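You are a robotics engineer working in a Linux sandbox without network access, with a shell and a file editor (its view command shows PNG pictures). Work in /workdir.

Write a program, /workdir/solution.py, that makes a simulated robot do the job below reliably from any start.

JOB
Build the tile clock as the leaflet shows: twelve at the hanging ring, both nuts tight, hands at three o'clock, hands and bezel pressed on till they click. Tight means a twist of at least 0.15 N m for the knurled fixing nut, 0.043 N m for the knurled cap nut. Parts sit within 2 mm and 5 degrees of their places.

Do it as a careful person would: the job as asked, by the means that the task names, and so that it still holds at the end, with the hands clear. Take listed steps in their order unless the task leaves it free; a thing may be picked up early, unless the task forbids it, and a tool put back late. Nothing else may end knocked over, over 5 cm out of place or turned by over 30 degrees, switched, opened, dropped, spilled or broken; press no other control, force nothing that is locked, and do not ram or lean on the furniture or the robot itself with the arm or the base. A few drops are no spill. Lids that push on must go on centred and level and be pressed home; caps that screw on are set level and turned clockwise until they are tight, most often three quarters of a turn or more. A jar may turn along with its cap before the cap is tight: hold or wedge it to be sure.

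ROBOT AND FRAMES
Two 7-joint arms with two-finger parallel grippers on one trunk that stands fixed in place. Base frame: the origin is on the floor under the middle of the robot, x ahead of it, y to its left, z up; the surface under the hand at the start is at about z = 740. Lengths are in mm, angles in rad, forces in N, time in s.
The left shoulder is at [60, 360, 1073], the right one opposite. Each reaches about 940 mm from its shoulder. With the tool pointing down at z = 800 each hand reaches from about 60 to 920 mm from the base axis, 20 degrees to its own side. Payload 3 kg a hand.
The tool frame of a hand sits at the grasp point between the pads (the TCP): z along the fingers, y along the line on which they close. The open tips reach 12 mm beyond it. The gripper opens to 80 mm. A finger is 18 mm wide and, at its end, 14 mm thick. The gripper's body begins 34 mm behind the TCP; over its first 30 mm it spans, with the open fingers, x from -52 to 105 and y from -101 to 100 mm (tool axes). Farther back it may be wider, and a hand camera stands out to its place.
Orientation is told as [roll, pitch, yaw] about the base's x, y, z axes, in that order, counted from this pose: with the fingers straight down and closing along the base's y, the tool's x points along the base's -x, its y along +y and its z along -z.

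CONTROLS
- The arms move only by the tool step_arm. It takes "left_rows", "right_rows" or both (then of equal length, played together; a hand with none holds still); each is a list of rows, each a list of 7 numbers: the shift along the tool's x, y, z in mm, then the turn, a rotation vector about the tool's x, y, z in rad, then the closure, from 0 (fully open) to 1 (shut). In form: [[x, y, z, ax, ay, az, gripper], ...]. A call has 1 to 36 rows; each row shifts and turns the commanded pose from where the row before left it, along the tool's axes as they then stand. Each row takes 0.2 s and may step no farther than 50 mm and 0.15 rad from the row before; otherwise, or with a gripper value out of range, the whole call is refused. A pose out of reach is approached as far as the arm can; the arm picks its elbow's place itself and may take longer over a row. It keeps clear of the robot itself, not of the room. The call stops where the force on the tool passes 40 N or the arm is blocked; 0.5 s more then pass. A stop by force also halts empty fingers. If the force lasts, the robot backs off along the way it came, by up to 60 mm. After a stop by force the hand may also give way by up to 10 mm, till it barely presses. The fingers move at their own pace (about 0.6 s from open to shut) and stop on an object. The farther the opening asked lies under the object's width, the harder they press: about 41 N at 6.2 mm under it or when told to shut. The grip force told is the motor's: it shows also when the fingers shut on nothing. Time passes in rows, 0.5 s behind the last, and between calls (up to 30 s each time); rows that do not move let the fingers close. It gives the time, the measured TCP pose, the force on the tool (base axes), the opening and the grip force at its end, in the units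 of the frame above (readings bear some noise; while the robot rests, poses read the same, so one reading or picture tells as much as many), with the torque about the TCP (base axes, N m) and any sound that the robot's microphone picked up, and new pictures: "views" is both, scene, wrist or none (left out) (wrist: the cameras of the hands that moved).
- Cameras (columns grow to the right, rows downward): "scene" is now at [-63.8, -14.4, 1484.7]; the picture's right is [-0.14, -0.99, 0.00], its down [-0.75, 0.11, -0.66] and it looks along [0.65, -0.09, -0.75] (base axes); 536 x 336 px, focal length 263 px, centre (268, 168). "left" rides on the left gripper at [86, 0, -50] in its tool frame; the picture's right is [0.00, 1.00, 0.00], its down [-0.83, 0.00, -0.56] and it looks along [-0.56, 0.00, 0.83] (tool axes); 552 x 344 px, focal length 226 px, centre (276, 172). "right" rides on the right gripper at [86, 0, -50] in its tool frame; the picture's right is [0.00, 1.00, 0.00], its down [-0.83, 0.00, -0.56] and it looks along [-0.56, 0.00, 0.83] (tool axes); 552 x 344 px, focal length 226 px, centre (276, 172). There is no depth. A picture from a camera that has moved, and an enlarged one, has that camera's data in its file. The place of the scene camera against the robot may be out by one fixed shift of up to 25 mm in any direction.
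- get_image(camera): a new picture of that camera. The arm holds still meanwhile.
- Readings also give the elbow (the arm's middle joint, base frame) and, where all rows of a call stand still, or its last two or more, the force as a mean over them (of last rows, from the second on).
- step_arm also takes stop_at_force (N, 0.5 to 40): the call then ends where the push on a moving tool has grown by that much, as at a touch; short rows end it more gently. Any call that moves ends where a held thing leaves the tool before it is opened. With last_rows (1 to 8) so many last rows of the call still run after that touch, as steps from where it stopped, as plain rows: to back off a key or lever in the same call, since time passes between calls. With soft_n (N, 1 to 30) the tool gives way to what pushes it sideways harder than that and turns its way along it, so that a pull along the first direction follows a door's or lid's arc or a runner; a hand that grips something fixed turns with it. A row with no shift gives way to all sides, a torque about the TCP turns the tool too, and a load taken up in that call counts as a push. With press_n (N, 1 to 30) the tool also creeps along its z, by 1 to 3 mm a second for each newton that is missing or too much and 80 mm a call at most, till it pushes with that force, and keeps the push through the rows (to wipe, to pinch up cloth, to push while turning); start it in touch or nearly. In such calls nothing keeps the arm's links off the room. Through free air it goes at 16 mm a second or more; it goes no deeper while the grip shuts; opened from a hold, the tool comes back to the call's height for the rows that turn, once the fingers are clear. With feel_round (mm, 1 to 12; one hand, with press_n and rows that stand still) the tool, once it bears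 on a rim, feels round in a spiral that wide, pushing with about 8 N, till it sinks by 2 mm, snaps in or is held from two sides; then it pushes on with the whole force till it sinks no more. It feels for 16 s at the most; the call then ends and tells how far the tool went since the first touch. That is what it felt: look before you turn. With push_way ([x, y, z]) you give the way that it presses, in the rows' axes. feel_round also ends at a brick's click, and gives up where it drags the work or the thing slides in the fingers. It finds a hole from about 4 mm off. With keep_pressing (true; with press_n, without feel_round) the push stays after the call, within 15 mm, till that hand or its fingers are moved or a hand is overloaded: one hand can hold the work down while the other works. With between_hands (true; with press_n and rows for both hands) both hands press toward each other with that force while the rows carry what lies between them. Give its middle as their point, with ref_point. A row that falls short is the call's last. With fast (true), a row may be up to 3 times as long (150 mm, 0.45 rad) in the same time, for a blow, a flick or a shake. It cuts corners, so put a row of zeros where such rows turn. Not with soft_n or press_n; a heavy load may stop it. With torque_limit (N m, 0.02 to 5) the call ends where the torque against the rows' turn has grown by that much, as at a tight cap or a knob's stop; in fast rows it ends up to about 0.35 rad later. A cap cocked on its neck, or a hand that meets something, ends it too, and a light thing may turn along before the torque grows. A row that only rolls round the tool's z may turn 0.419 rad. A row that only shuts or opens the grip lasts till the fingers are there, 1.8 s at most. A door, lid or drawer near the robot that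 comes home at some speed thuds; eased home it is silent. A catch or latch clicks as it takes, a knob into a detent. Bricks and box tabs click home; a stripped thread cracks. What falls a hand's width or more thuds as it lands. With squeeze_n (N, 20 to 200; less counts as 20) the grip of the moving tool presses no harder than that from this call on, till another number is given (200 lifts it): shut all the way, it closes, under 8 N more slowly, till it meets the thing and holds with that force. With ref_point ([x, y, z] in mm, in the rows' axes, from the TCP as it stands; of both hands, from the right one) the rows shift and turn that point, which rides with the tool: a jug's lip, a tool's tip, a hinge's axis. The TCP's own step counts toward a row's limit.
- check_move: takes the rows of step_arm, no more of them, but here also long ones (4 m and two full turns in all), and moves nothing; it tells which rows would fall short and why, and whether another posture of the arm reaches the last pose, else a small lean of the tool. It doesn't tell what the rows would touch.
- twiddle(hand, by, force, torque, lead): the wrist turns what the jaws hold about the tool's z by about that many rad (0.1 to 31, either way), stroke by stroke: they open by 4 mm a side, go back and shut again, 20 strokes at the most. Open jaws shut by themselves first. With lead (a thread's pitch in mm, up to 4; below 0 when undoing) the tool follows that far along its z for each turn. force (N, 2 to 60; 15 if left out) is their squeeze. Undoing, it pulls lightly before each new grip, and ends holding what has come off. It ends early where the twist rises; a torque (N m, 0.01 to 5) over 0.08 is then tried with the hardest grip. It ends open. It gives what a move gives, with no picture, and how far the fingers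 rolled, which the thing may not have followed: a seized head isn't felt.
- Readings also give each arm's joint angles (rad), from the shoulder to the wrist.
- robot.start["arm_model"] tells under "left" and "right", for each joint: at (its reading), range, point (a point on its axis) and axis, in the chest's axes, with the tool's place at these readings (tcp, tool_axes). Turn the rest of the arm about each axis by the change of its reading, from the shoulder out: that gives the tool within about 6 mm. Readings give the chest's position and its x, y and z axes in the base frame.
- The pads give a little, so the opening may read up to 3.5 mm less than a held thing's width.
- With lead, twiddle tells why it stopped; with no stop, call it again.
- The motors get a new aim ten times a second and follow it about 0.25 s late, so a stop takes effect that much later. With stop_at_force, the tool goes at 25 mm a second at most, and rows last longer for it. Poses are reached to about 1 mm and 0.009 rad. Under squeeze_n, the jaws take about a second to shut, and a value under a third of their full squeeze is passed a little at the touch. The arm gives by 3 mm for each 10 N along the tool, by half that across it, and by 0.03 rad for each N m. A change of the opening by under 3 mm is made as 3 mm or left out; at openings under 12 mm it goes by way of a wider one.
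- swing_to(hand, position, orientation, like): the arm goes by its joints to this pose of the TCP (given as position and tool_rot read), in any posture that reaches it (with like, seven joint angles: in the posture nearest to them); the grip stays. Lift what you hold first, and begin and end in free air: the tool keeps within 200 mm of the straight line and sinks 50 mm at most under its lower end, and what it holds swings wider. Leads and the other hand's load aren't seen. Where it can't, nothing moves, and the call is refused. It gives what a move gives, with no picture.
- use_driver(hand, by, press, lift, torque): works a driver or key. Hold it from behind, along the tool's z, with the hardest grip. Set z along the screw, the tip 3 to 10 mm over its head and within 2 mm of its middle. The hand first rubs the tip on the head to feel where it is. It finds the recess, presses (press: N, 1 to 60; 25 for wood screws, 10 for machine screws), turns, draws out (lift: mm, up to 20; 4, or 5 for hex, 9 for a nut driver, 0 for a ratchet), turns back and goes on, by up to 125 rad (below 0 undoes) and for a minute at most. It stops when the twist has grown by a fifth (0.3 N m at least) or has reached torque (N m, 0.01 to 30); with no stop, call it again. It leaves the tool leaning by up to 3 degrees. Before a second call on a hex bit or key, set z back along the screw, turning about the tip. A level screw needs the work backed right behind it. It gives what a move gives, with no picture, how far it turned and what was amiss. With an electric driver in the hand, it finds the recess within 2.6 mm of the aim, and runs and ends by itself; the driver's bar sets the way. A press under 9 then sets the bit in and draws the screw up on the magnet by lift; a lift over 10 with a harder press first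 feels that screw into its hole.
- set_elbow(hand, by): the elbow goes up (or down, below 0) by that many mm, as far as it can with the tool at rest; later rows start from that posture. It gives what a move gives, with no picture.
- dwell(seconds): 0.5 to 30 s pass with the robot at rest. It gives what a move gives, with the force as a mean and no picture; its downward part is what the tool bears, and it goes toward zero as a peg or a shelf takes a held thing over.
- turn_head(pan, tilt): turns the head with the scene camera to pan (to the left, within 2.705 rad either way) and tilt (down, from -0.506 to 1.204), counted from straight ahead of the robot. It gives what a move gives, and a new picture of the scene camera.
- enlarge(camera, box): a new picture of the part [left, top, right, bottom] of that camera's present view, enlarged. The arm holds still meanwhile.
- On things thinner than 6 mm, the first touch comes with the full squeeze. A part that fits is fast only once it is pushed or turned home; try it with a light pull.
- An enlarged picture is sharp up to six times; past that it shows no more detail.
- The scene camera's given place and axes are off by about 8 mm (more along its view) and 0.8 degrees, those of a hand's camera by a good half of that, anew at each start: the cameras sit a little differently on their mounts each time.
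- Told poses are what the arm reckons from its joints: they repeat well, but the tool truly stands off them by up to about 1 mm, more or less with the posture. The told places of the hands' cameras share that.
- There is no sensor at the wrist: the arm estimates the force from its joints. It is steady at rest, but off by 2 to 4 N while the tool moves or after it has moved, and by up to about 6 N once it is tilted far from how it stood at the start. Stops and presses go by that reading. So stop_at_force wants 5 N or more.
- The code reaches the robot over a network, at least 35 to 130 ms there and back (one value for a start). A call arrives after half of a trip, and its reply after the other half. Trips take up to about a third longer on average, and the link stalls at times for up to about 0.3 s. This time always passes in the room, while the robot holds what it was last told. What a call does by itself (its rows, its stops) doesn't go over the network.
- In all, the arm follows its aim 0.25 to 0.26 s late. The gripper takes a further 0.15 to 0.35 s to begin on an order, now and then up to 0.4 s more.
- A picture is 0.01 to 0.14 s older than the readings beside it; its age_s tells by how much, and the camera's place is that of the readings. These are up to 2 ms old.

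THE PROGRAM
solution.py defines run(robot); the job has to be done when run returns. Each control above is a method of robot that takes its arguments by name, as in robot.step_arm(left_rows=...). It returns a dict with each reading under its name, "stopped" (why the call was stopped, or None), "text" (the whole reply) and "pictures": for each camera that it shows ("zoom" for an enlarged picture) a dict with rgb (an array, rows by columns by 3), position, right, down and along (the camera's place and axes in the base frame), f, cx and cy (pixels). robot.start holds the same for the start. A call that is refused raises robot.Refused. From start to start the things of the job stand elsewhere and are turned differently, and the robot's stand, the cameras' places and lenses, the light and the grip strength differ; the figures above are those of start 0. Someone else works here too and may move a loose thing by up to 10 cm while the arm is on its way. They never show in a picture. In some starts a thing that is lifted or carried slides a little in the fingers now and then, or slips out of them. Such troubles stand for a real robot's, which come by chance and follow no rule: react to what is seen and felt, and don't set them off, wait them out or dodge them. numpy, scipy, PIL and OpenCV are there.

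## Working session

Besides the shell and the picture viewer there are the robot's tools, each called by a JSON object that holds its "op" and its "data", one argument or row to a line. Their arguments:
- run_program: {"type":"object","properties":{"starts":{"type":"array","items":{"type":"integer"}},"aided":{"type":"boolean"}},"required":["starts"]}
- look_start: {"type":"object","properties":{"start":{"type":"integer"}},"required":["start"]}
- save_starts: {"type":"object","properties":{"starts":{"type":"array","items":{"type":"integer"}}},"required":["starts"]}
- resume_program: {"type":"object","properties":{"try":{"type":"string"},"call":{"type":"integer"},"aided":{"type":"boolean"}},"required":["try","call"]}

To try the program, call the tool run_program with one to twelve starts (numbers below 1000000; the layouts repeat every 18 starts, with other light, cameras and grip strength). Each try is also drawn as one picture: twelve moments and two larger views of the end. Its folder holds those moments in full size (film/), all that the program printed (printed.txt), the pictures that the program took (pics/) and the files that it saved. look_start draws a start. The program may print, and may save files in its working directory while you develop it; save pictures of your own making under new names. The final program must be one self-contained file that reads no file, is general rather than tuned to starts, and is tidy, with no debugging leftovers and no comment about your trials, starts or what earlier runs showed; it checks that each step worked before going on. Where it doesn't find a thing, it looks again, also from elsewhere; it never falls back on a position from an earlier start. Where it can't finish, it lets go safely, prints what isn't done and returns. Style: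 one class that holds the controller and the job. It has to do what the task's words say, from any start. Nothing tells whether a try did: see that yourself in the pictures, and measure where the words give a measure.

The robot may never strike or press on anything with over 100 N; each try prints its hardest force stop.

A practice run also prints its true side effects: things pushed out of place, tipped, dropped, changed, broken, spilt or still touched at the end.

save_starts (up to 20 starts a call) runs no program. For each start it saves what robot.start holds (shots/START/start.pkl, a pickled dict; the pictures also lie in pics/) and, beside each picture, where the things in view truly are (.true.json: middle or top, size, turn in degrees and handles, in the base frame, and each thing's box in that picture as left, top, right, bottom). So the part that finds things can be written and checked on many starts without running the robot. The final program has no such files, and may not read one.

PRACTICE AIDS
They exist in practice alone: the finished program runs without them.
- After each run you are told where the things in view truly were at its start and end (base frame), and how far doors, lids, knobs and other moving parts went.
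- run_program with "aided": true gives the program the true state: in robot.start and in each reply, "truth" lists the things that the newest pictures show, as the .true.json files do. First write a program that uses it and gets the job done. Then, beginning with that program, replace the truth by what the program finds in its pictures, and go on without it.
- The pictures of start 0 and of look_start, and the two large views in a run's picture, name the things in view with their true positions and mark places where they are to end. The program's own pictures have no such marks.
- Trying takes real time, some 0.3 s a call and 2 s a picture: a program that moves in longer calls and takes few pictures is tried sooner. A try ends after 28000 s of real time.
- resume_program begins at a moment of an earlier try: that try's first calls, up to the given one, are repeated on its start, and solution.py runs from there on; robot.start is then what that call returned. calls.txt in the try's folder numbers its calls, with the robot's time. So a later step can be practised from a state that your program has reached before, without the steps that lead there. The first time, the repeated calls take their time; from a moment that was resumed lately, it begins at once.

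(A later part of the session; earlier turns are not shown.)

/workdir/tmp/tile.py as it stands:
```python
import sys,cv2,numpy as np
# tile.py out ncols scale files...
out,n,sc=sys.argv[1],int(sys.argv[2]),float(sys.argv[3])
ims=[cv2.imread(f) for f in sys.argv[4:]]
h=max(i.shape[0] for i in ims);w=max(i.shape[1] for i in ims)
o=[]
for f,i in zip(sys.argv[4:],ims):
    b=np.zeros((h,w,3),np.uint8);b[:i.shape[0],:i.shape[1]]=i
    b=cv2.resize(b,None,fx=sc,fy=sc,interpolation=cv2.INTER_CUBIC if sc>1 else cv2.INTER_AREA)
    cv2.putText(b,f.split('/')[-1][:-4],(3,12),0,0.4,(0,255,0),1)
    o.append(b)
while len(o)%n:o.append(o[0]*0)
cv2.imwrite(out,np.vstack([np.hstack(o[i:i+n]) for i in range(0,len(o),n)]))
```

View /workdir/tmp/a.png

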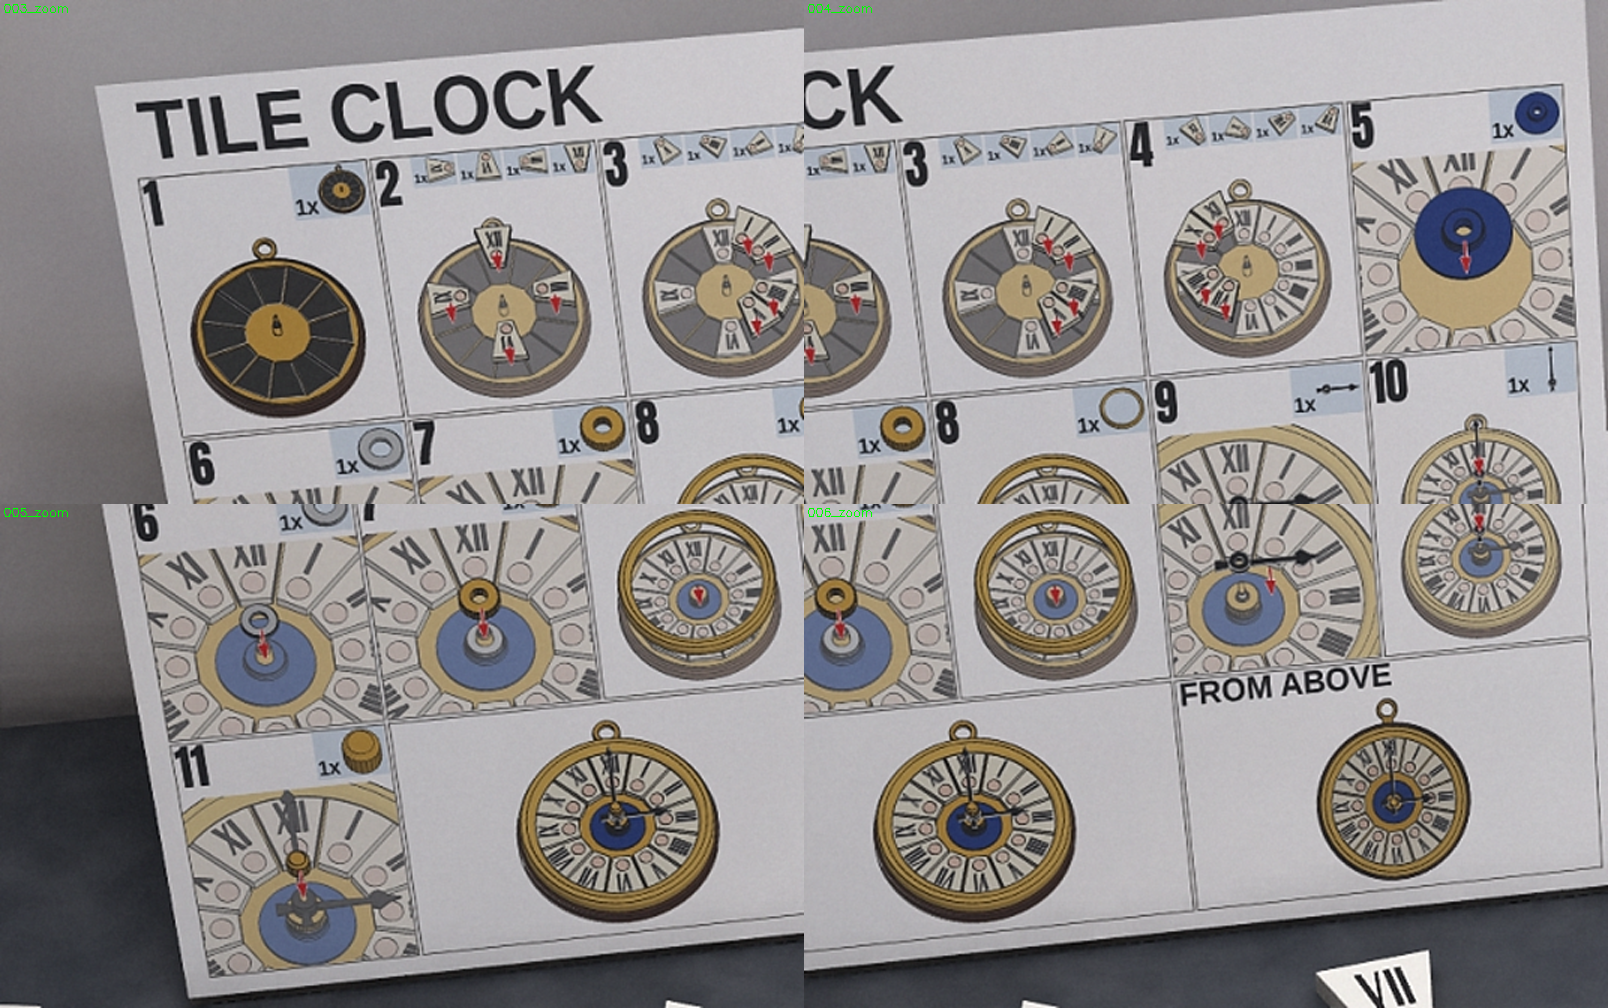

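View /workdir/tmp/b.png

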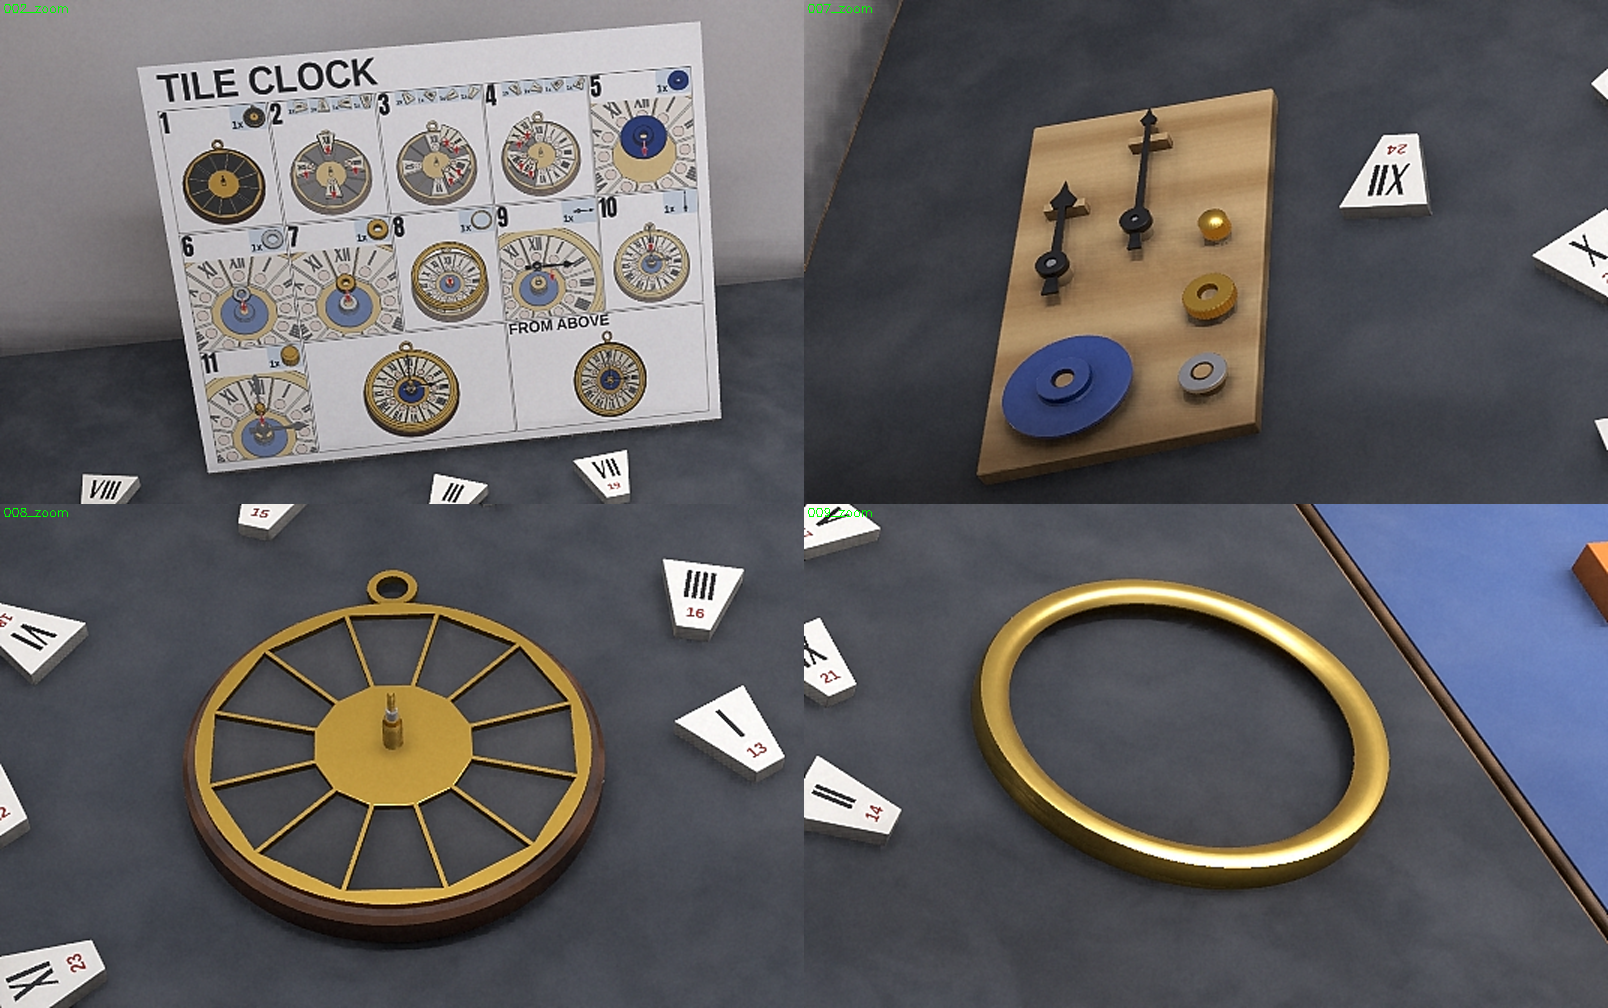

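View /workdir/runs/003_start0/film.png

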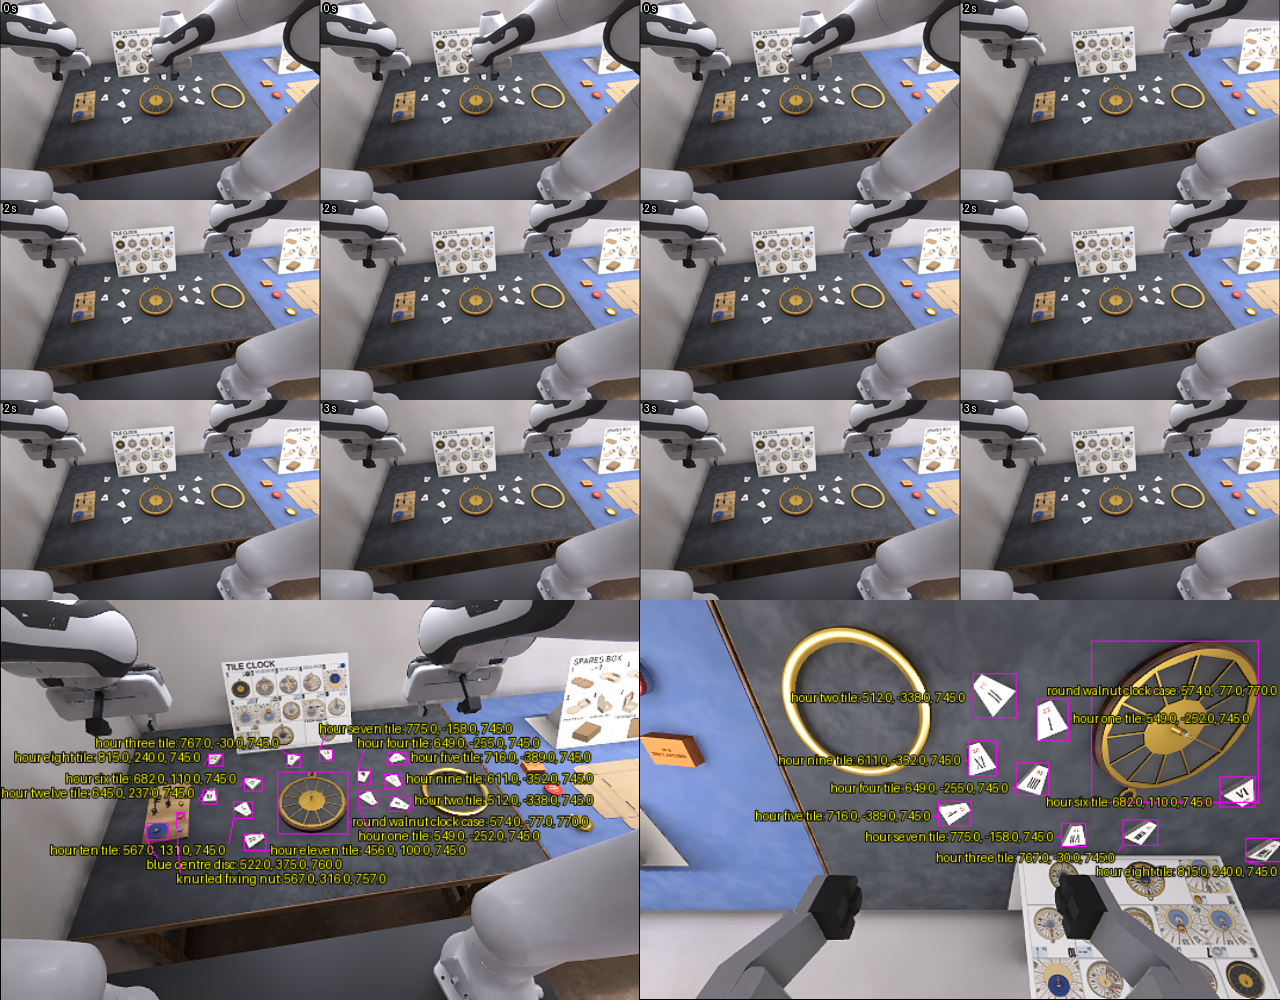

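View /workdir/tmp/mont0.png

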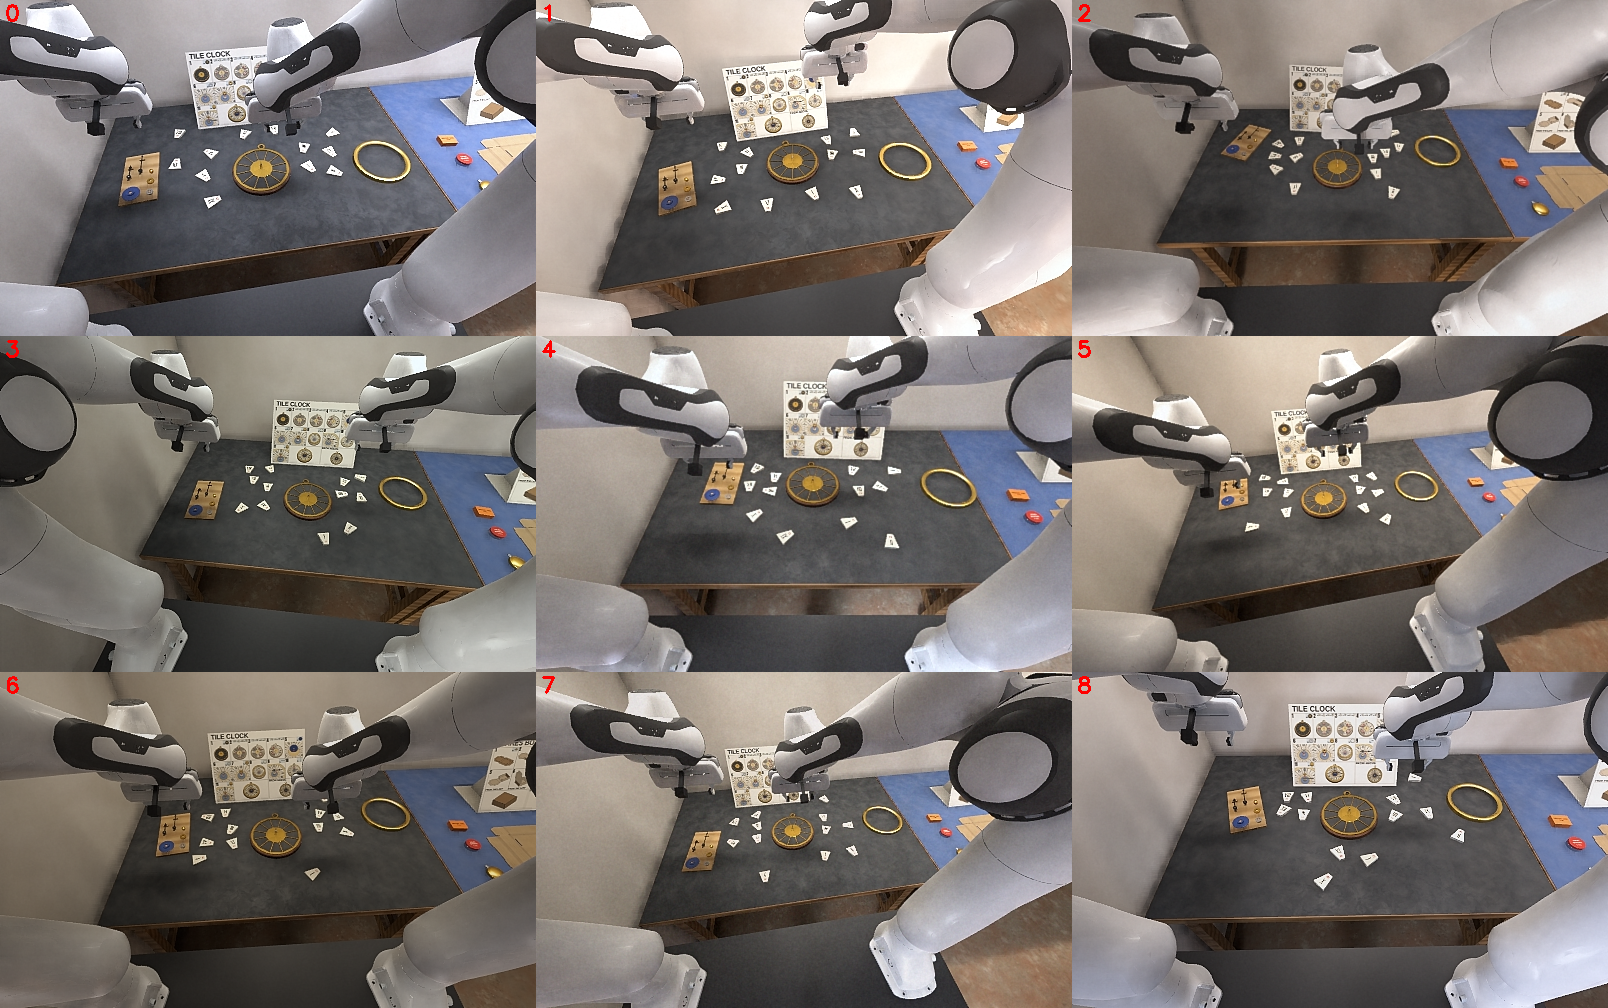

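```bash
cd /workdir
cat > dev.py <<'E'
import numpy as np, pickle, os
from scipy.spatial.transform import Rotation as Rot
R0=np.diag([-1.,1,-1])
def rot_of(rpy): return Rot.from_euler('xyz',rpy).as_matrix()@R0
def down(yaw): return rot_of([0,0,yaw])
class Dev:
    def __init__(s,robot):
        s.r=robot; s.last=robot.start; s.grip={'left':0.,'right':0.}; s.pics=[]
        for h in s.grip:
            if s.last.get(h+'_grasp_force',0)>5: s.grip[h]=1.
            else: s.grip[h]=float(np.clip(1-s.last[h+'_gripper_width']/80,0,1))
    def pose(s,h): return np.array(s.last[h+'_position'],float), rot_of(s.last[h+'_tool_rot'])
    def call(s,name,**k):
        r=getattr(s.r,name)(**k)
        if 'left_position' in r: s.last=r
        return r
    def rows(s,h,p,R,step=40,astep=0.14,start=None,n=None):
        p0,Ra=start or s.pose(h)
        rv=Rot.from_matrix(Ra.T@R).as_rotvec()
        n=n or int(max(1,np.ceil(np.linalg.norm(p-p0)/step),np.ceil(np.linalg.norm(rv)/astep)))
        out=[]
        for i in range(n):
            Ri=Ra@Rot.from_rotvec(rv*i/n).as_matrix()
            out.append([*map(float,Ri.T@(p-p0)/n),*map(float,rv/n),s.grip[h]])
        return out
    def go(s,h,p,R,step=40,**k):
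        p=np.array(p,float)
        r=s.call('step_arm',**{h+'_rows':s.rows(h,p,R,step)},**k)
        q,Q=s.pose(h)
        print('go',h,p.round(1),'err',(q-p).round(2),Rot.from_matrix(Q@R.T).as_rotvec().round(4),'F',r[h+'_contact_force'],'w',r[h+'_gripper_width'],r['stopped'] or '')
        return r
    def setgrip(s,h,g,**k):
        s.grip[h]=float(g)
        r=s.call('step_arm',**{h+'_rows':[[0,0,0,0,0,0,float(g)]]*2},**k)
        print('grip',h,g,r[h+'_gripper_width'],r[h+'_grasp_force'],r[h+'_position'],r[h+'_contact_force'])
        return r
    def keep(s,h,pic,tag):
        pic=dict(pic); pic['hand']=h; pic['tag']=tag
        if h!='scene': pic['tool']=s.pose(h)
        s.pics.append(pic); return pic
    def shot(s,h,tag=''):
        r=s.call('get_image',camera=h); return s.keep(h,r['pictures'][h],tag)
    def cam(s,h):
        p,R=s.pose(h)
        return p+R@[86,0,-50], R@[0,1,0], R@[-.8268,0,-.5625], R@[-.5625,0,.8268]
    def zoom(s,h,P,k,tag=''):
        c,a,b,d=s.cam(h); v=np.array(P)-c
        u=276+225.5*(v@a)/(v@d); w=172+225.5*(v@b)/(v@d)
        hw,hh=276/k,172/k
        u=np.clip(u,hw,552-hw); w=np.clip(w,hh,344-hh)
        r=s.call('enlarge',camera=h,box=[float(u-hw),float(w-hh),float(u+hw),float(w+hh)])
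        return s.keep(h,r['pictures']['zoom'],tag)
    def save(s): pickle.dump(s.pics,open('pics.pkl','wb'))
    def truth(s,name):
        t=s.r.start['truth']
        t=t['things'] if isinstance(t,dict) else t
        for x in t:
            if name in x['name']: return x
E
cat > solution.py <<'E'
import sys,os; sys.path.insert(0,'/workdir')
from dev import *
def run(robot):
    print(os.getcwd(), type(robot.start['truth']))
    d=Dev(robot)
    C=np.array([574,-77,762.])
    d.go('left',[532,330,1000],down(0))
    for yaw,z,back in ((0,900,60),(1.5,900,60),(3.0,900,60),(-1.3,900,60)):
        R=down(yaw)
        p=C+[0,0,z-762]-R[:,0]*back
        d.go('right',p,R) if abs(yaw+1.3)>.01 else (d.go('right',p,down(.8)),d.go('right',p,R))
        d.go('right',p,R)
        d.go('right',p,R)
        print(d.last['right_joint angles'])
        d.zoom('right',C,1.4,'case')
        r=d.zoom('right',C+[0,0,15],5,'shaft')
        print({k:v for k,v in r.items() if k!='rgb'})
    d.go('right',C+[0,0,60]-down(0)[:,0]*-30,down(0))
    d.shot('right','caseclose')
    d.zoom('right',C+[0,0,20],4,'shaft')
    d.zoom('right',C+[-65,0,0],3,'pocket')
    d.zoom('right',C+[65,0,0],5,'pocket')
    r=robot.check_move(right_rows=[[-400,0,0,0,0,0,0]]); print(r)
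    d.save()
E
```

```text
(no output)
```

{"op": "run_program", "data": {
  "starts": [0],
  "aided": true
}}

```text
start 0: the program ran to its end; ended at 25 s after 28 calls; force stops 0; side effects: none; picture: runs/004_start0/film.png
truly, at the start (base frame, mm): round walnut clock case middle [574.0, -77.0, 770.0], turned -97.0 degrees; hour one tile middle [549.0, -252.0, 745.0], turned -66.0 degrees; hour two tile middle [512.0, -338.0, 745.0], turned -39.0 degrees; hour three tile middle [767.0, -30.0, 745.0], turned -116.0 degrees; hour four tile middle [649.0, -255.0, 745.0], turned -110.0 degrees; hour five tile middle [716.0, -389.0, 745.0], turned -154.0 degrees; hour six tile middle [682.0, 110.0, 745.0], turned 139.0 degrees; hour seven tile middle [775.0, -158.0, 745.0], turned -83.0 degrees; hour eight tile middle [815.0, 240.0, 745.0], turned -103.0 degrees; hour nine tile middle [611.0, -352.0, 745.0], turned -71.0 degrees; hour ten tile middle [567.0, 131.0, 745.0], turned -56.0 degrees; hour eleven tile middle [456.0, 100.0, 745.0], turned 19.0 degrees; hour twelve tile middle [645.0, 237.0, 745.0], turned 84.0 degrees; blue centre disc middle [522.0, 375.0, 760.0], turned -86.0 degrees; thick steel washer middle [519.0, 313.0, 758.0], turned -86.0 degrees; knurled fixing nut middle [567.0, 316.0, 757.0], turned -86.0 degrees
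truly, at the end (base frame, mm): round walnut clock case middle [574.0, -77.0, 770.0], turned -97.0 degrees; hour one tile middle [549.0, -252.0, 745.0], turned -66.0 degrees; hour two tile middle [512.0, -338.0, 745.0], turned -39.0 degrees; hour three tile middle [767.0, -30.0, 745.0], turned -116.0 degrees; hour four tile middle [649.0, -255.0, 745.0], turned -110.0 degrees; hour five tile middle [716.0, -389.0, 745.0], turned -154.0 degrees; hour six tile middle [682.0, 110.0, 745.0], turned 139.0 degrees; hour seven tile middle [775.0, -158.0, 745.0], turned -83.0 degrees; hour eight tile middle [815.0, 240.0, 745.0], turned -103.0 degrees; hour nine tile middle [611.0, -352.0, 745.0], turned -71.0 degrees; hour ten tile middle [567.0, 131.0, 745.0], turned -56.0 degrees; hour eleven tile middle [456.0, 100.0, 745.0], turned 19.0 degrees; hour twelve tile middle [645.0, 237.0, 745.0], turned 84.0 degrees; blue centre disc middle [522.0, 375.0, 760.0], turned -86.0 degrees; thick steel washer middle [519.0, 313.0, 758.0], turned -86.0 degrees; knurled fixing nut middle [567.0, 316.0, 757.0], turned -86.0 degrees
 would fall short': 'row 1 (row 1: the arm is stretched; short by 129.0 mm and 0.0 rad; no clear posture reaches the last pose from here)', 'truth': [{'name': 'round walnut clock case', 'centre': [574.0, -77.0, 770.0], 'size': [212.0, 244.0, 61.0], 'yaw': -97.0, 'tilt': 0, 'foot_top_z': [740.0, 801.0]}, {'name': 'hour one tile', 'centre': [549.0, -252.0, 745.0], 'size': [45.0, 50.0, 10.0], 'yaw': -66.0, 'tilt': 0, 'foot_top_z': [740.0, 750.0]}, {'name': 'hour two tile', 'centre': [512.0, -338.0, 745.0], 'size': [45.0, 50.0, 10.0], 'yaw': -39.0, 'tilt': 0, 'foot_top_z': [740.0, 750.0]}, {'name': 'hour three tile', 'centre': [767.0, -30.0, 745.0], 'size': [45.0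, 50.0, 10.0], 'yaw': -116.0, 'tilt': 0, 'foot_top_z': [740.0, 750.0]}, {'name': 'hour four tile', 'centre': [649.0, -255.0, 745.0], 'size': [45.0, 50.0, 10.0], 'yaw': -110.0, 'tilt': 0, 'foot_top_z': [740.0, 750.0]}, {'name': 'hour five tile', 'centre': [716.0, -389.0, 745.0], 'size': [45.0, 50.0, 10.0], 'yaw': -154.0, 'tilt': 0, 'foot_top_z': [740.0, 750.0]}, {'name': 'hour six tile', 'centre': [682.0, 110.0, 745.0], 'size': [45.0, 50.0, 10.0], 'yaw': 139.0, 'tilt': 0, 'foot_top_z': [740.0, 750.0]}, {'name': 'hour seven tile', 'centre': [775.0, -158.0, 745.0], 'size': [45.0, 50.0, 10.0], 'yaw': -83.0, 'tilt': 0, 'foot_top_z': [740.0, 750.0]}, {'name': 'hour eight tile', 'centre': [815.0, 240.0, 745.0], 'size': [45.0, 50.0, 10.0], 'yaw': -103.0, 'tilt': 0, 'foot_top_z': [740.0, 750.0]}, {'name': 'hour nine tile', 'centre': [611.0, -352.0, 745.0], 'size': [45.0, 50.0, 10.0], 'yaw': -71.0, 'tilt': 0, 'foot_top_z': [740.0, 750.0]}, {'name': 'hour ten tile', 'centre': [567.0, 131.0, 745.0], 'size': [45.0, 50.0, 10.0], 'yaw': -56.0, 'tilt': 0, 'foot_top_z': [740.0, 750.0]}, {'name': 'hour eleven tile', 'centre': [456.0, 100.0, 745.0], 'size': [45.0, 50.0, 10.0], 'yaw': 19.0, 'tilt': 0, 'foot_top_z': [740.0, 750.0]}, {'name': 'hour twelve tile', 'centre': [645.0, 237.0, 745.0], 'size': [45.0, 50.0, 10.0], 'yaw': 84.0, 'tilt': 0, 'foot_top_z': [740.0, 750.0]}, {'name': 'blue centre disc', 'centre': [522.0, 375.0, 760.0], 'size': [58.0, 58.0, 8.0], 'yaw': -86.0, 'tilt': 0, 'foot_top_z': [756.0, 764.0]}, {'name': 'thick steel washer', 'centre': [519.0, 313.0, 758.0], 'size': [22.0, 22.0, 3.0], 'yaw': -86.0, 'tilt': 0, 'foot_top_z': [757.0, 760.0]}, {'name': 'knurled fixing nut', 'centre': [567.0, 316.0, 757.0], 'size': [24.0, 24.0, 7.0], 'yaw': -86.0, 'tilt': 0, 'foot_top_z': [754.0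, 761.0]}], 'pictures': {}}
```

```bash
cd /workdir; cut -c1-330 runs/004_start0/printed.txt; ls runs/004_start0; python3 tmp/tile.py tmp/a.png 3 1 $(ls runs/004_start0/pics/*.png | tail -n +4)
```

```text
/workdir/runs/004_start0 <class 'list'>
go left [ 532.  330. 1000.] err [-0.3  0.3  0.2] [-0.002  0.002  0.001] F [1.0, 0.0, -0.6] w 80.0 
go right [634. -77. 900.] err [-0.4  0.7  0.3] [-0.002  0.002  0.   ] F [-0.9, 0.4, 2.4] w 80.0 
go right [634. -77. 900.] err [ 0.7 -0.4  0. ] [0. 0. 0.] F [-0.2, 1.0, 0.4] w 80.0 
go right [634. -77. 900.] err [-0.4 -0.3 -0.2] [0. 0. 0.] F [0.4, 1.1, 1.5] w 80.0 
[0.393, 0.48, 0.072, 1.864, -0.045, 0.799, 0.487]
{'position': array([546.6, -77.2, 948.9]), 'right': array([-1.9e-03,  1.0e+00,  3.0e-04]), 'down': array([0.8265, 0.0013, 0.563 ]), 'along': array([ 0.563 ,  0.0013, -0.8265]), 'f': 1127.7, 'cx': 274.0, 'cy': 711.0, 'age_s': 0.019, 'hand': 'right', 'tag': 'shaft', 'tool': (array([633.6, -77.3, 899.8]), array([[-1.,  0.,  0.],
       [ 0.,  1.,  0.],
       [ 0.,  0., -1.]]))}
go right [578.2 -17.2 900. ] err [0.36 0.15 0.  ] [ 0.0035 -0.0073 -0.001 ] F [0.0, 1.5, 1.4] w 80.0 
go right [578.2 -17.2 900. ] err [ 0.46  0.45 -0.1 ] [-0.0028  0.0032 -0.002 ] F [-0.3, 1.6, 0.7] w 80.0 
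go right [578.2 -17.2 900. ] err [-0.74 -0.65  0.3 ] [-0.0028  0.0032 -0.002 ] F [0.3, 1.9, 1.0] w 80.0 
[0.251, 0.457, 0.354, 1.936, -0.22, 0.789, -0.77]
{'position': array([ 570.6, -103. ,  949.6]), 'right': array([-0.9974,  0.0721,  0.0025]), 'down': array([0.0612, 0.8265, 0.5595]), 'along': array([ 0.0383,  0.5582, -0.8289]), 'f': 1127.7, 'cx': 284.5, 'cy': 706.5, 'age_s': 0.019, 'hand': 'right', 'tag': 'shaft', 'tool': (array([577.5, -17.8, 900.3]), array([[-0.07273172, -0.99
       [-0.99734703,  0.0727407 , -0.00277384],
       [ 0.003     ,  0.00299998, -0.999991  ]]))}
go right [514.6 -68.5 900. ] err [ 0.4   0.23 -0.6 ] [ 0.0062 -0.0059  0.007 ] F [0.7, 1.8, 1.4] w 80.0 
go right [514.6 -68.5 900. ] err [-0.5  -0.17 -0.3 ] [-0.0013  0.0052 -0.005 ] F [0.9, 1.3, 0.9] w 80.0 
go right [514.6 -68.5 900. ] err [ 0.9  -0.17  0.3 ] [-0.0014  0.0042  0.004 ] F [-0.8, 1.7, 0.8] w 80.0 
[-0.086, 0.297, 0.651, 2.243, -0.283, 0.684, -2.238]
{'position': array([600.2, -80.2, 948.8]), 'right': array([-1.369e-01, -9.906e-01,  9.000e-04]), 'down': array([-0.8169,  0.1134,  0.5656]), 'along': array([-0.5603,  0.0767, -0.8248]), 'f': 1127.7, 'cx': 276.5, 'cy': 711.0, 'age_s': 0.037, 'hand': 'right', 'tag': 'shaft', 'tool': (array([515.5, -68.7, 900.3]), array([[ 0.990541
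       [-0.13715782, -0.99054817, -0.00143246],
       [-0.00399999,  0.00199998, -0.99999   ]]))}
go right [ 590.  -134.8  900. ] err [0.15 0.11 0.6 ] [ 0.0029 -0.0056 -0.006 ] F [-0.8, 2.3, 0.3] w 80.0 
go right [ 590.  -134.8  900. ] err [ 0.15 -0.29  0.2 ] [0.    0.    0.003] F [-0.4, 0.6, 0.0] w 80.0 
go right [ 590.  -134.8  900. ] err [ 0.05 -0.19  0.3 ] [ 0.     0.    -0.002] F [-0.3, 0.6, 0.2] w 80.0 
go right [ 590.  -134.8  900. ] err [-0.05 -0.09  0.3 ] [ 0.     0.    -0.002] F [-0.4, 0.8, 0.2] w 80.0 
[0.449, 0.318, -0.047, 2.122, 0.023, 0.702, 1.688]
{'position': array([566. , -51.3, 949.5]), 'right': array([9.638e-01, 2.665e-01, 4.000e-04]), 'down': array([ 0.2202, -0.7973,  0.562 ]), 'along': array([ 0.1501, -0.5416, -0.8271]), 'f': 1127.7, 'cx': 276.5, 'cy': 715.0, 'age_s': 0.025, 'hand': 'right', 'tag': 'shaft', 'tool': (array([ 590. , -134.9,  900.3]), array([[-0.265571
       [ 0.96409126,  0.26557118,  0.        ],
       [ 0.        ,  0.        , -1.        ]]))}
go right [544. -77. 822.] err [-0.5  0.8  0. ] [-0.004  0.002  0.01 ] F [-1.2, 1.1, 1.5] w 80.0 
{'stopped': None, 'text': 'right hand would fall short: row 1 (row 1: the arm is stretched; short by 129.0 mm and 0.0 rad; no clear posture reaches the last pose from here)', 'right hand would fall short': 'row 1 (row 1: the arm is stretched; short by 129.0 mm and 0.0 rad; no clear posture reaches the last pose from here)', 'tru
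calls.txt
film
film.png
pics
pics.pkl
printed.txt
solution.py
```

View /workdir/tmp/a.png

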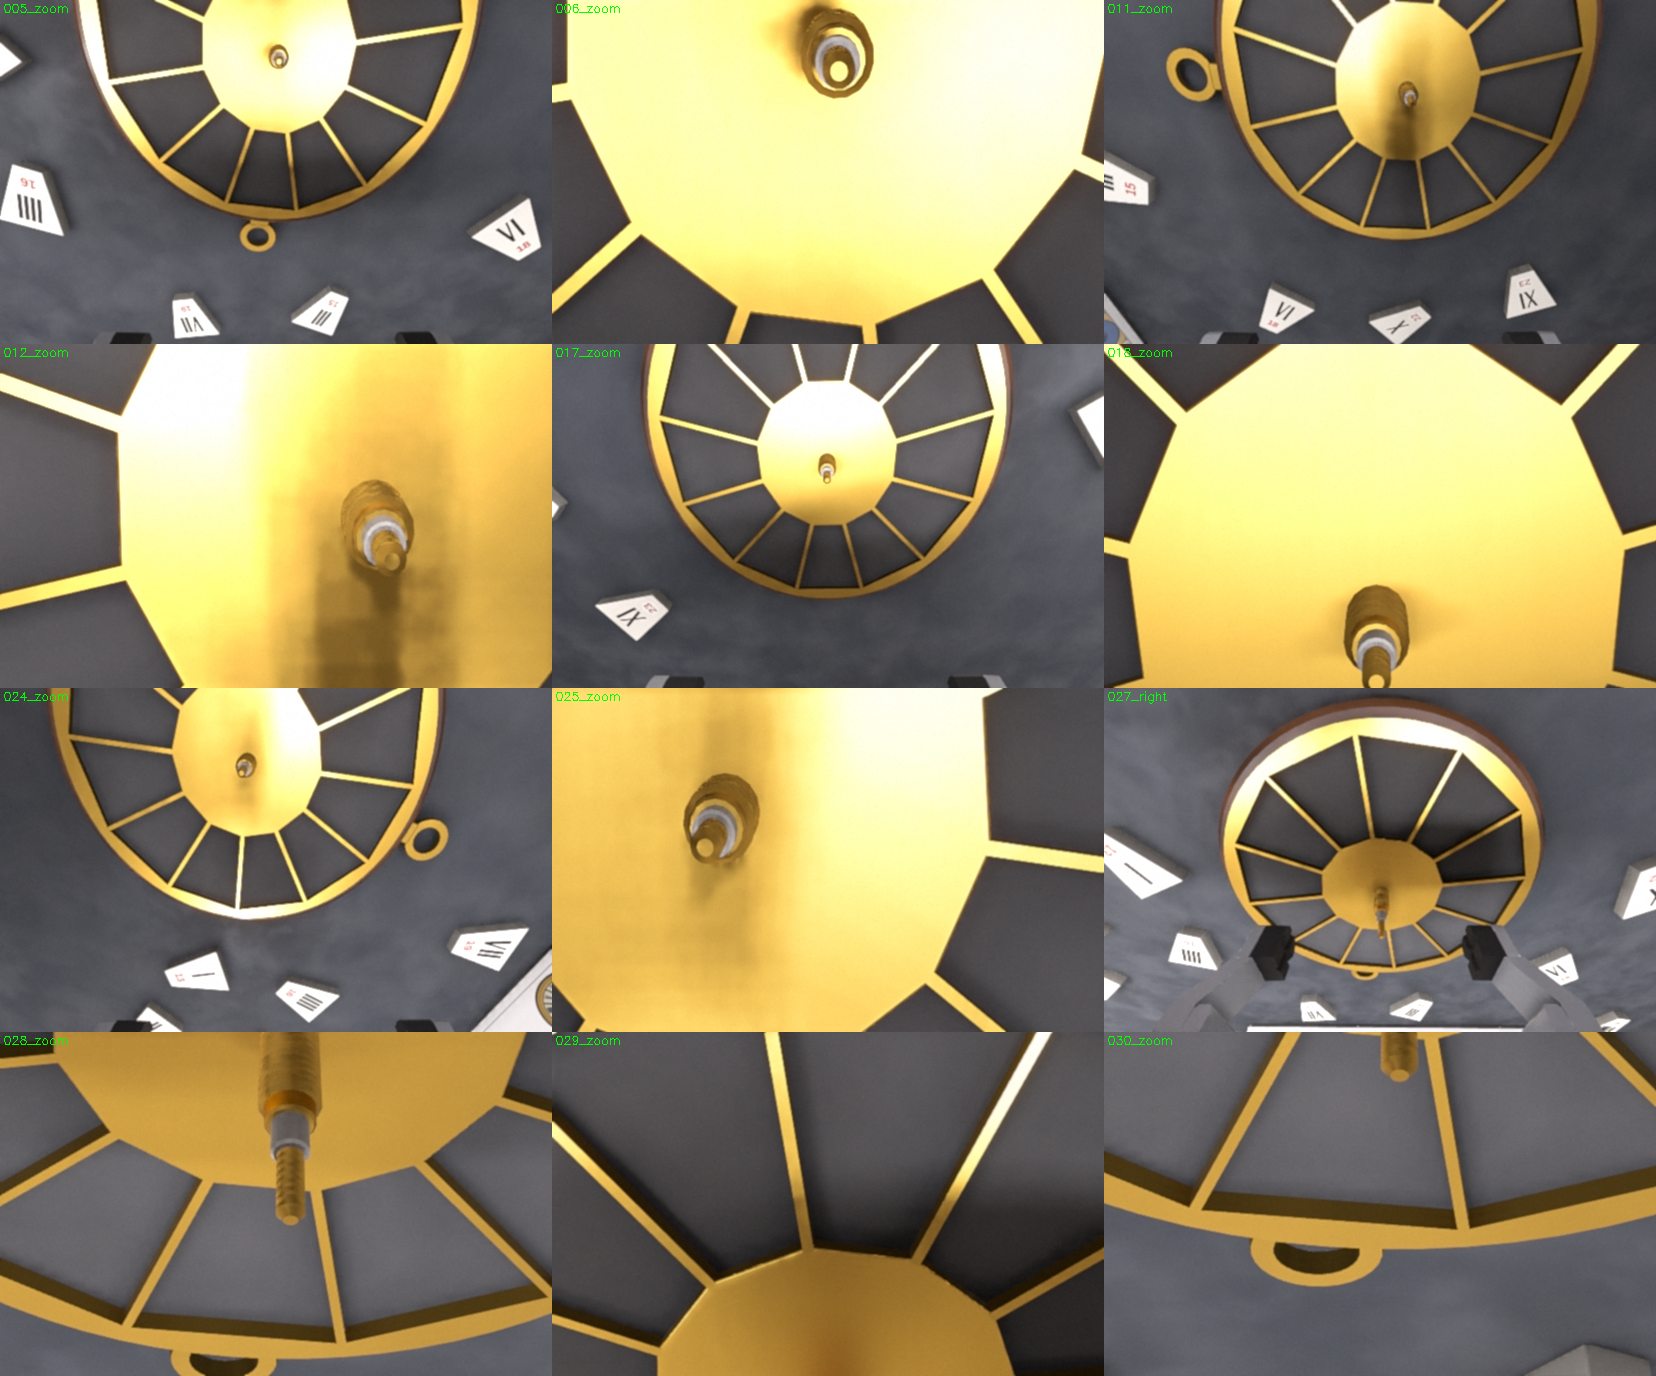

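```bash
cd /workdir; cat > solution.py <<'E'
import sys,os; sys.path.insert(0,'/workdir')
from dev import *
def run(robot):
    d=Dev(robot)
    h='right'
    d.go(h,[600,-250,880],down(0))
    def show(t): print(t,d.last[h+'_position'],d.last[h+'_tool_rot'],d.last[h+'_contact_force'],d.last['clock'],d.last[h+'_joint angles'])
    show('arrive')
    d.call('dwell',seconds=1); show('dwell')
    for i in range(3):
        d.call('step_arm',right_rows=[[0]*7]); show('zero')
    for i in range(8):
        d.call('step_arm',right_rows=[[-.25,0,0,0,0,0,0]]); show('x+.25')
    for i in range(8):
        d.call('step_arm',right_rows=[[.25,0,0,0,0,0,0]]); show('x-.25')
    for i in range(6):
        d.call('step_arm',right_rows=[[0,.3,0,0,0,0,0]]); show('y+.3')
    for i in range(4):
        d.call('step_arm',right_rows=[[0,0,5,0,0,0,0]]); show('z-5')
    for i in range(4):
        d.call('step_arm',right_rows=[[0,0,-5,0,0,0,0]]); show('z+5')
    for i in range(3):
        d.call('step_arm',right_rows=[[0,0,1,0,0,0,0]]*5,stop_at_force=6); show('z-5 slow')
    for i in range(5):
        d.call('step_arm',right_rows=[[0,0,0,0,0,.003,0]]); show('yaw')
    d.call('dwell',seconds=1); show('dwell')
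    print('.\n'*300)
E
```

```text
(no output)
```

{"op": "run_program", "data": {
  "starts": [0]
}}

```text
start 0: the program ran to its end; ended at 39 s after 44 calls; force stops 0; side effects: none; picture: runs/005_start0/film.png
truly, at the start (base frame, mm): round walnut clock case middle [574.0, -77.0, 770.0], turned -97.0 degrees; hour one tile middle [549.0, -252.0, 745.0], turned -66.0 degrees; hour two tile middle [512.0, -338.0, 745.0], turned -39.0 degrees; hour three tile middle [767.0, -30.0, 745.0], turned -116.0 degrees; hour four tile middle [649.0, -255.0, 745.0], turned -110.0 degrees; hour five tile middle [716.0, -389.0, 745.0], turned -154.0 degrees; hour six tile middle [682.0, 110.0, 745.0], turned 139.0 degrees; hour seven tile middle [775.0, -158.0, 745.0], turned -83.0 degrees; hour eight tile middle [815.0, 240.0, 745.0], turned -103.0 degrees; hour nine tile middle [611.0, -352.0, 745.0], turned -71.0 degrees; hour ten tile middle [567.0, 131.0, 745.0], turned -56.0 degrees; hour eleven tile middle [456.0, 100.0, 745.0], turned 19.0 degrees; hour twelve tile middle [645.0, 237.0, 745.0], turned 84.0 degrees; blue centre disc middle [522.0, 375.0, 760.0], turned -86.0 degrees; thick steel washer middle [519.0, 313.0, 758.0], turned -86.0 degrees; knurled fixing nut middle [567.0, 316.0, 757.0], turned -86.0 degrees
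truly, at the end (base frame, mm): round walnut clock case middle [574.0, -77.0, 770.0], turned -97.0 degrees; hour one tile middle [549.0, -252.0, 745.0], turned -66.0 degrees; hour two tile middle [512.0, -338.0, 745.0], turned -39.0 degrees; hour three tile middle [767.0, -30.0, 745.0], turned -116.0 degrees; hour four tile middle [649.0, -255.0, 745.0], turned -110.0 degrees; hour five tile middle [716.0, -389.0, 745.0], turned -154.0 degrees; hour six tile middle [682.0, 110.0, 745.0], turned 139.0 degrees; hour seven tile middle [775.0, -158.0, 745.0], turned -83.0 degrees; hour eight tile middle [815.0, 240.0, 745.0], turned -103.0 degrees; hour nine tile middle [611.0, -352.0, 745.0], turned -71.0 degrees; hour ten tile middle [567.0, 131.0, 745.0], turned -56.0 degrees; hour eleven tile middle [456.0, 100.0, 745.0], turned 19.0 degrees; hour twelve tile middle [645.0, 237.0, 745.0], turned 84.0 degrees; blue centre disc middle [522.0, 375.0, 760.0], turned -86.0 degrees; thick steel washer middle [519.0, 313.0, 758.0], turned -86.0 degrees; knurled fixing nut middle [567.0, 316.0, 757.0], turned -86.0 degrees
.023, 2.218, 0.012, 0.613, 0.195]
z-5 [600.1, -248.0, 869.8] [0.0, 0.0, 0.0] [-0.5, 0.8, 2.7] 24.0 [0.227, 0.321, -0.023, 2.218, 0.012, 0.6, 0.195]
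z-5 [600.3, -247.9, 865.0] [0.0, -0.002, 0.0] [-1.3, 0.6, 1.8] 24.8 [0.227, 0.332, -0.023, 2.218, 0.012, 0.59, 0.195]
z-5 [599.9, -248.0, 859.2] [0.0, 0.0, 0.0] [-1.0, 1.6, 1.7] 25.5 [0.227, 0.344, -0.021, 2.218, 0.012, 0.579, 0.194]
z+5 [599.9, -248.2, 864.7] [0.0, -0.002, 0.0] [0.7, -0.1, 0.5] 26.3 [0.227, 0.332, -0.023, 2.22, 0.012, 0.588, 0.195]
z+5 [599.9, -248.2, 869.5] [0.0, 0.0, 0.0] [0.3, 1.7, 0.0] 27.1 [0.227, 0.321, -0.023, 2.22, 0.012, 0.6, 0.195]
z+5 [599.7, -248.3, 874.7] [0.0, 0.0, 0.0] [0.0, 1.3, -0.6] 27.8 [0.227, 0.311, -0.023, 2.22, 0.01, 0.611, 0.195]
z+5 [600.0, -248.3, 879.8] [0.0, -0.002, 0.0] [0.6, 1.3, -0.7] 28.6 [0.227, 0.3, -0.023, 2.22, 0.01, 0.621, 0.195]
z-5 slow [599.7, -248.4, 874.9] [0.0, 0.0, 0.0] [-0.9, 1.5, 0.9] 30.2 [0.227, 0.311, -0.023, 2.22, 0.01, 0.613, 0.195]
z-5 slow [600.0, -248.3, 870.0] [0.0, 0.0, 0.0] [-1.8, 1.3, 1.8] 31.8 [0.227, 0.321, -0.021, 2.22, 0.012, 0.6, 0.195]
z-5 slow [600.0, -248.4, 864.4] [0.0, 0.0, 0.0] [-1.0, 1.3, 1.5] 33.3 [0.225, 0.333, -0.021, 2.218, 0.012, 0.59, 0.195]
yaw [599.9, -248.4, 864.5] [0.0, 0.0, 0.0] [-1.0, 1.2, 1.6] 34.1 [0.225, 0.333, -0.021, 2.22, 0.012, 0.59, 0.195]
yaw [600.0, -248.4, 864.5] [0.0, 0.0, -0.009] [-1.6, 2.4, 1.8] 34.9 [0.227, 0.332, -0.023, 2.22, 0.012, 0.59, 0.202]
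yaw [600.0, -248.4, 864.5] [0.0, 0.0, -0.009] [-1.6, 2.3, 1.7] 35.6 [0.227, 0.332, -0.023, 2.22, 0.012, 0.59, 0.202]
yaw [600.0, -248.4, 864.5] [0.0, 0.0, -0.009] [-1.6, 2.3, 1.5] 36.4 [0.227, 0.332, -0.023, 2.22, 0.012, 0.59, 0.202]
yaw [600.0, -248.4, 864.5] [0.0, 0.0, -0.017] [-1.0, 1.5, 1.5] 37.2 [0.229, 0.332, -0.024, 2.22, 0.014, 0.59, 0.211]
dwell [600.0, -248.4, 864.5] [0.0, 0.0, -0.017] [-1.2, 1.7, 1.7] 38.8 [0.229, 0.332, -0.024, 2.22, 0.014, 0.59, 0.211]
.
.
.
.
.
.
.
.
.
.
.
.
.
.
.
.
.
.
.
.
.
.
.
.
.
.
.
.
.
.
.
.
.
.
.
.
.
.
.
.
.
.
.
.
.
.
.
.
.
.
.
.
.
.
.
.
.
.
.
.
.
.
.
.
.
.
.
.
.
.
.
.
.
.
.
.
.
.
.
.
.
.
.
.
.
.
.
.
.
.
.
.
.
.
.
.
.
.
.
.
.
.
.
.
.
.
.
.
.
.
.
.
.
.
.
.
.
.
.
.
.
.
.
.
.
.
.
.
.
.
.
.
.
.
.
.
.
.
.
.
.
.
.
.
.
.
.
.
.
.
.
.
.
.
.
.
.
.
.
.
.
.
.
.
.
.
.
.
.
.
.
.
.
.
.
.
.
.
.
.
.
.
.
.
.
.
.
.
.
.
.
.
.
.
.
.
.
.
.
.
.
.
.
.
.
.
.
.
.
.
.
.
.
.
.
.
.
.
.
.
.
.
.
.
.
.
.
.
.
.
.
.
.
.
.
.
.
.
.
.
.
.
.
.
.
.
.
.
.
.
.
.
.
.
.
.
.
.
.
.
.
.
.
.
.
.
.
.
.
.
.
.
.
.
.
.
.
.
.
.
.
.
.
.
.
.
.
.
.
.
.
.
.
.
.
.
.
.
.
.
```

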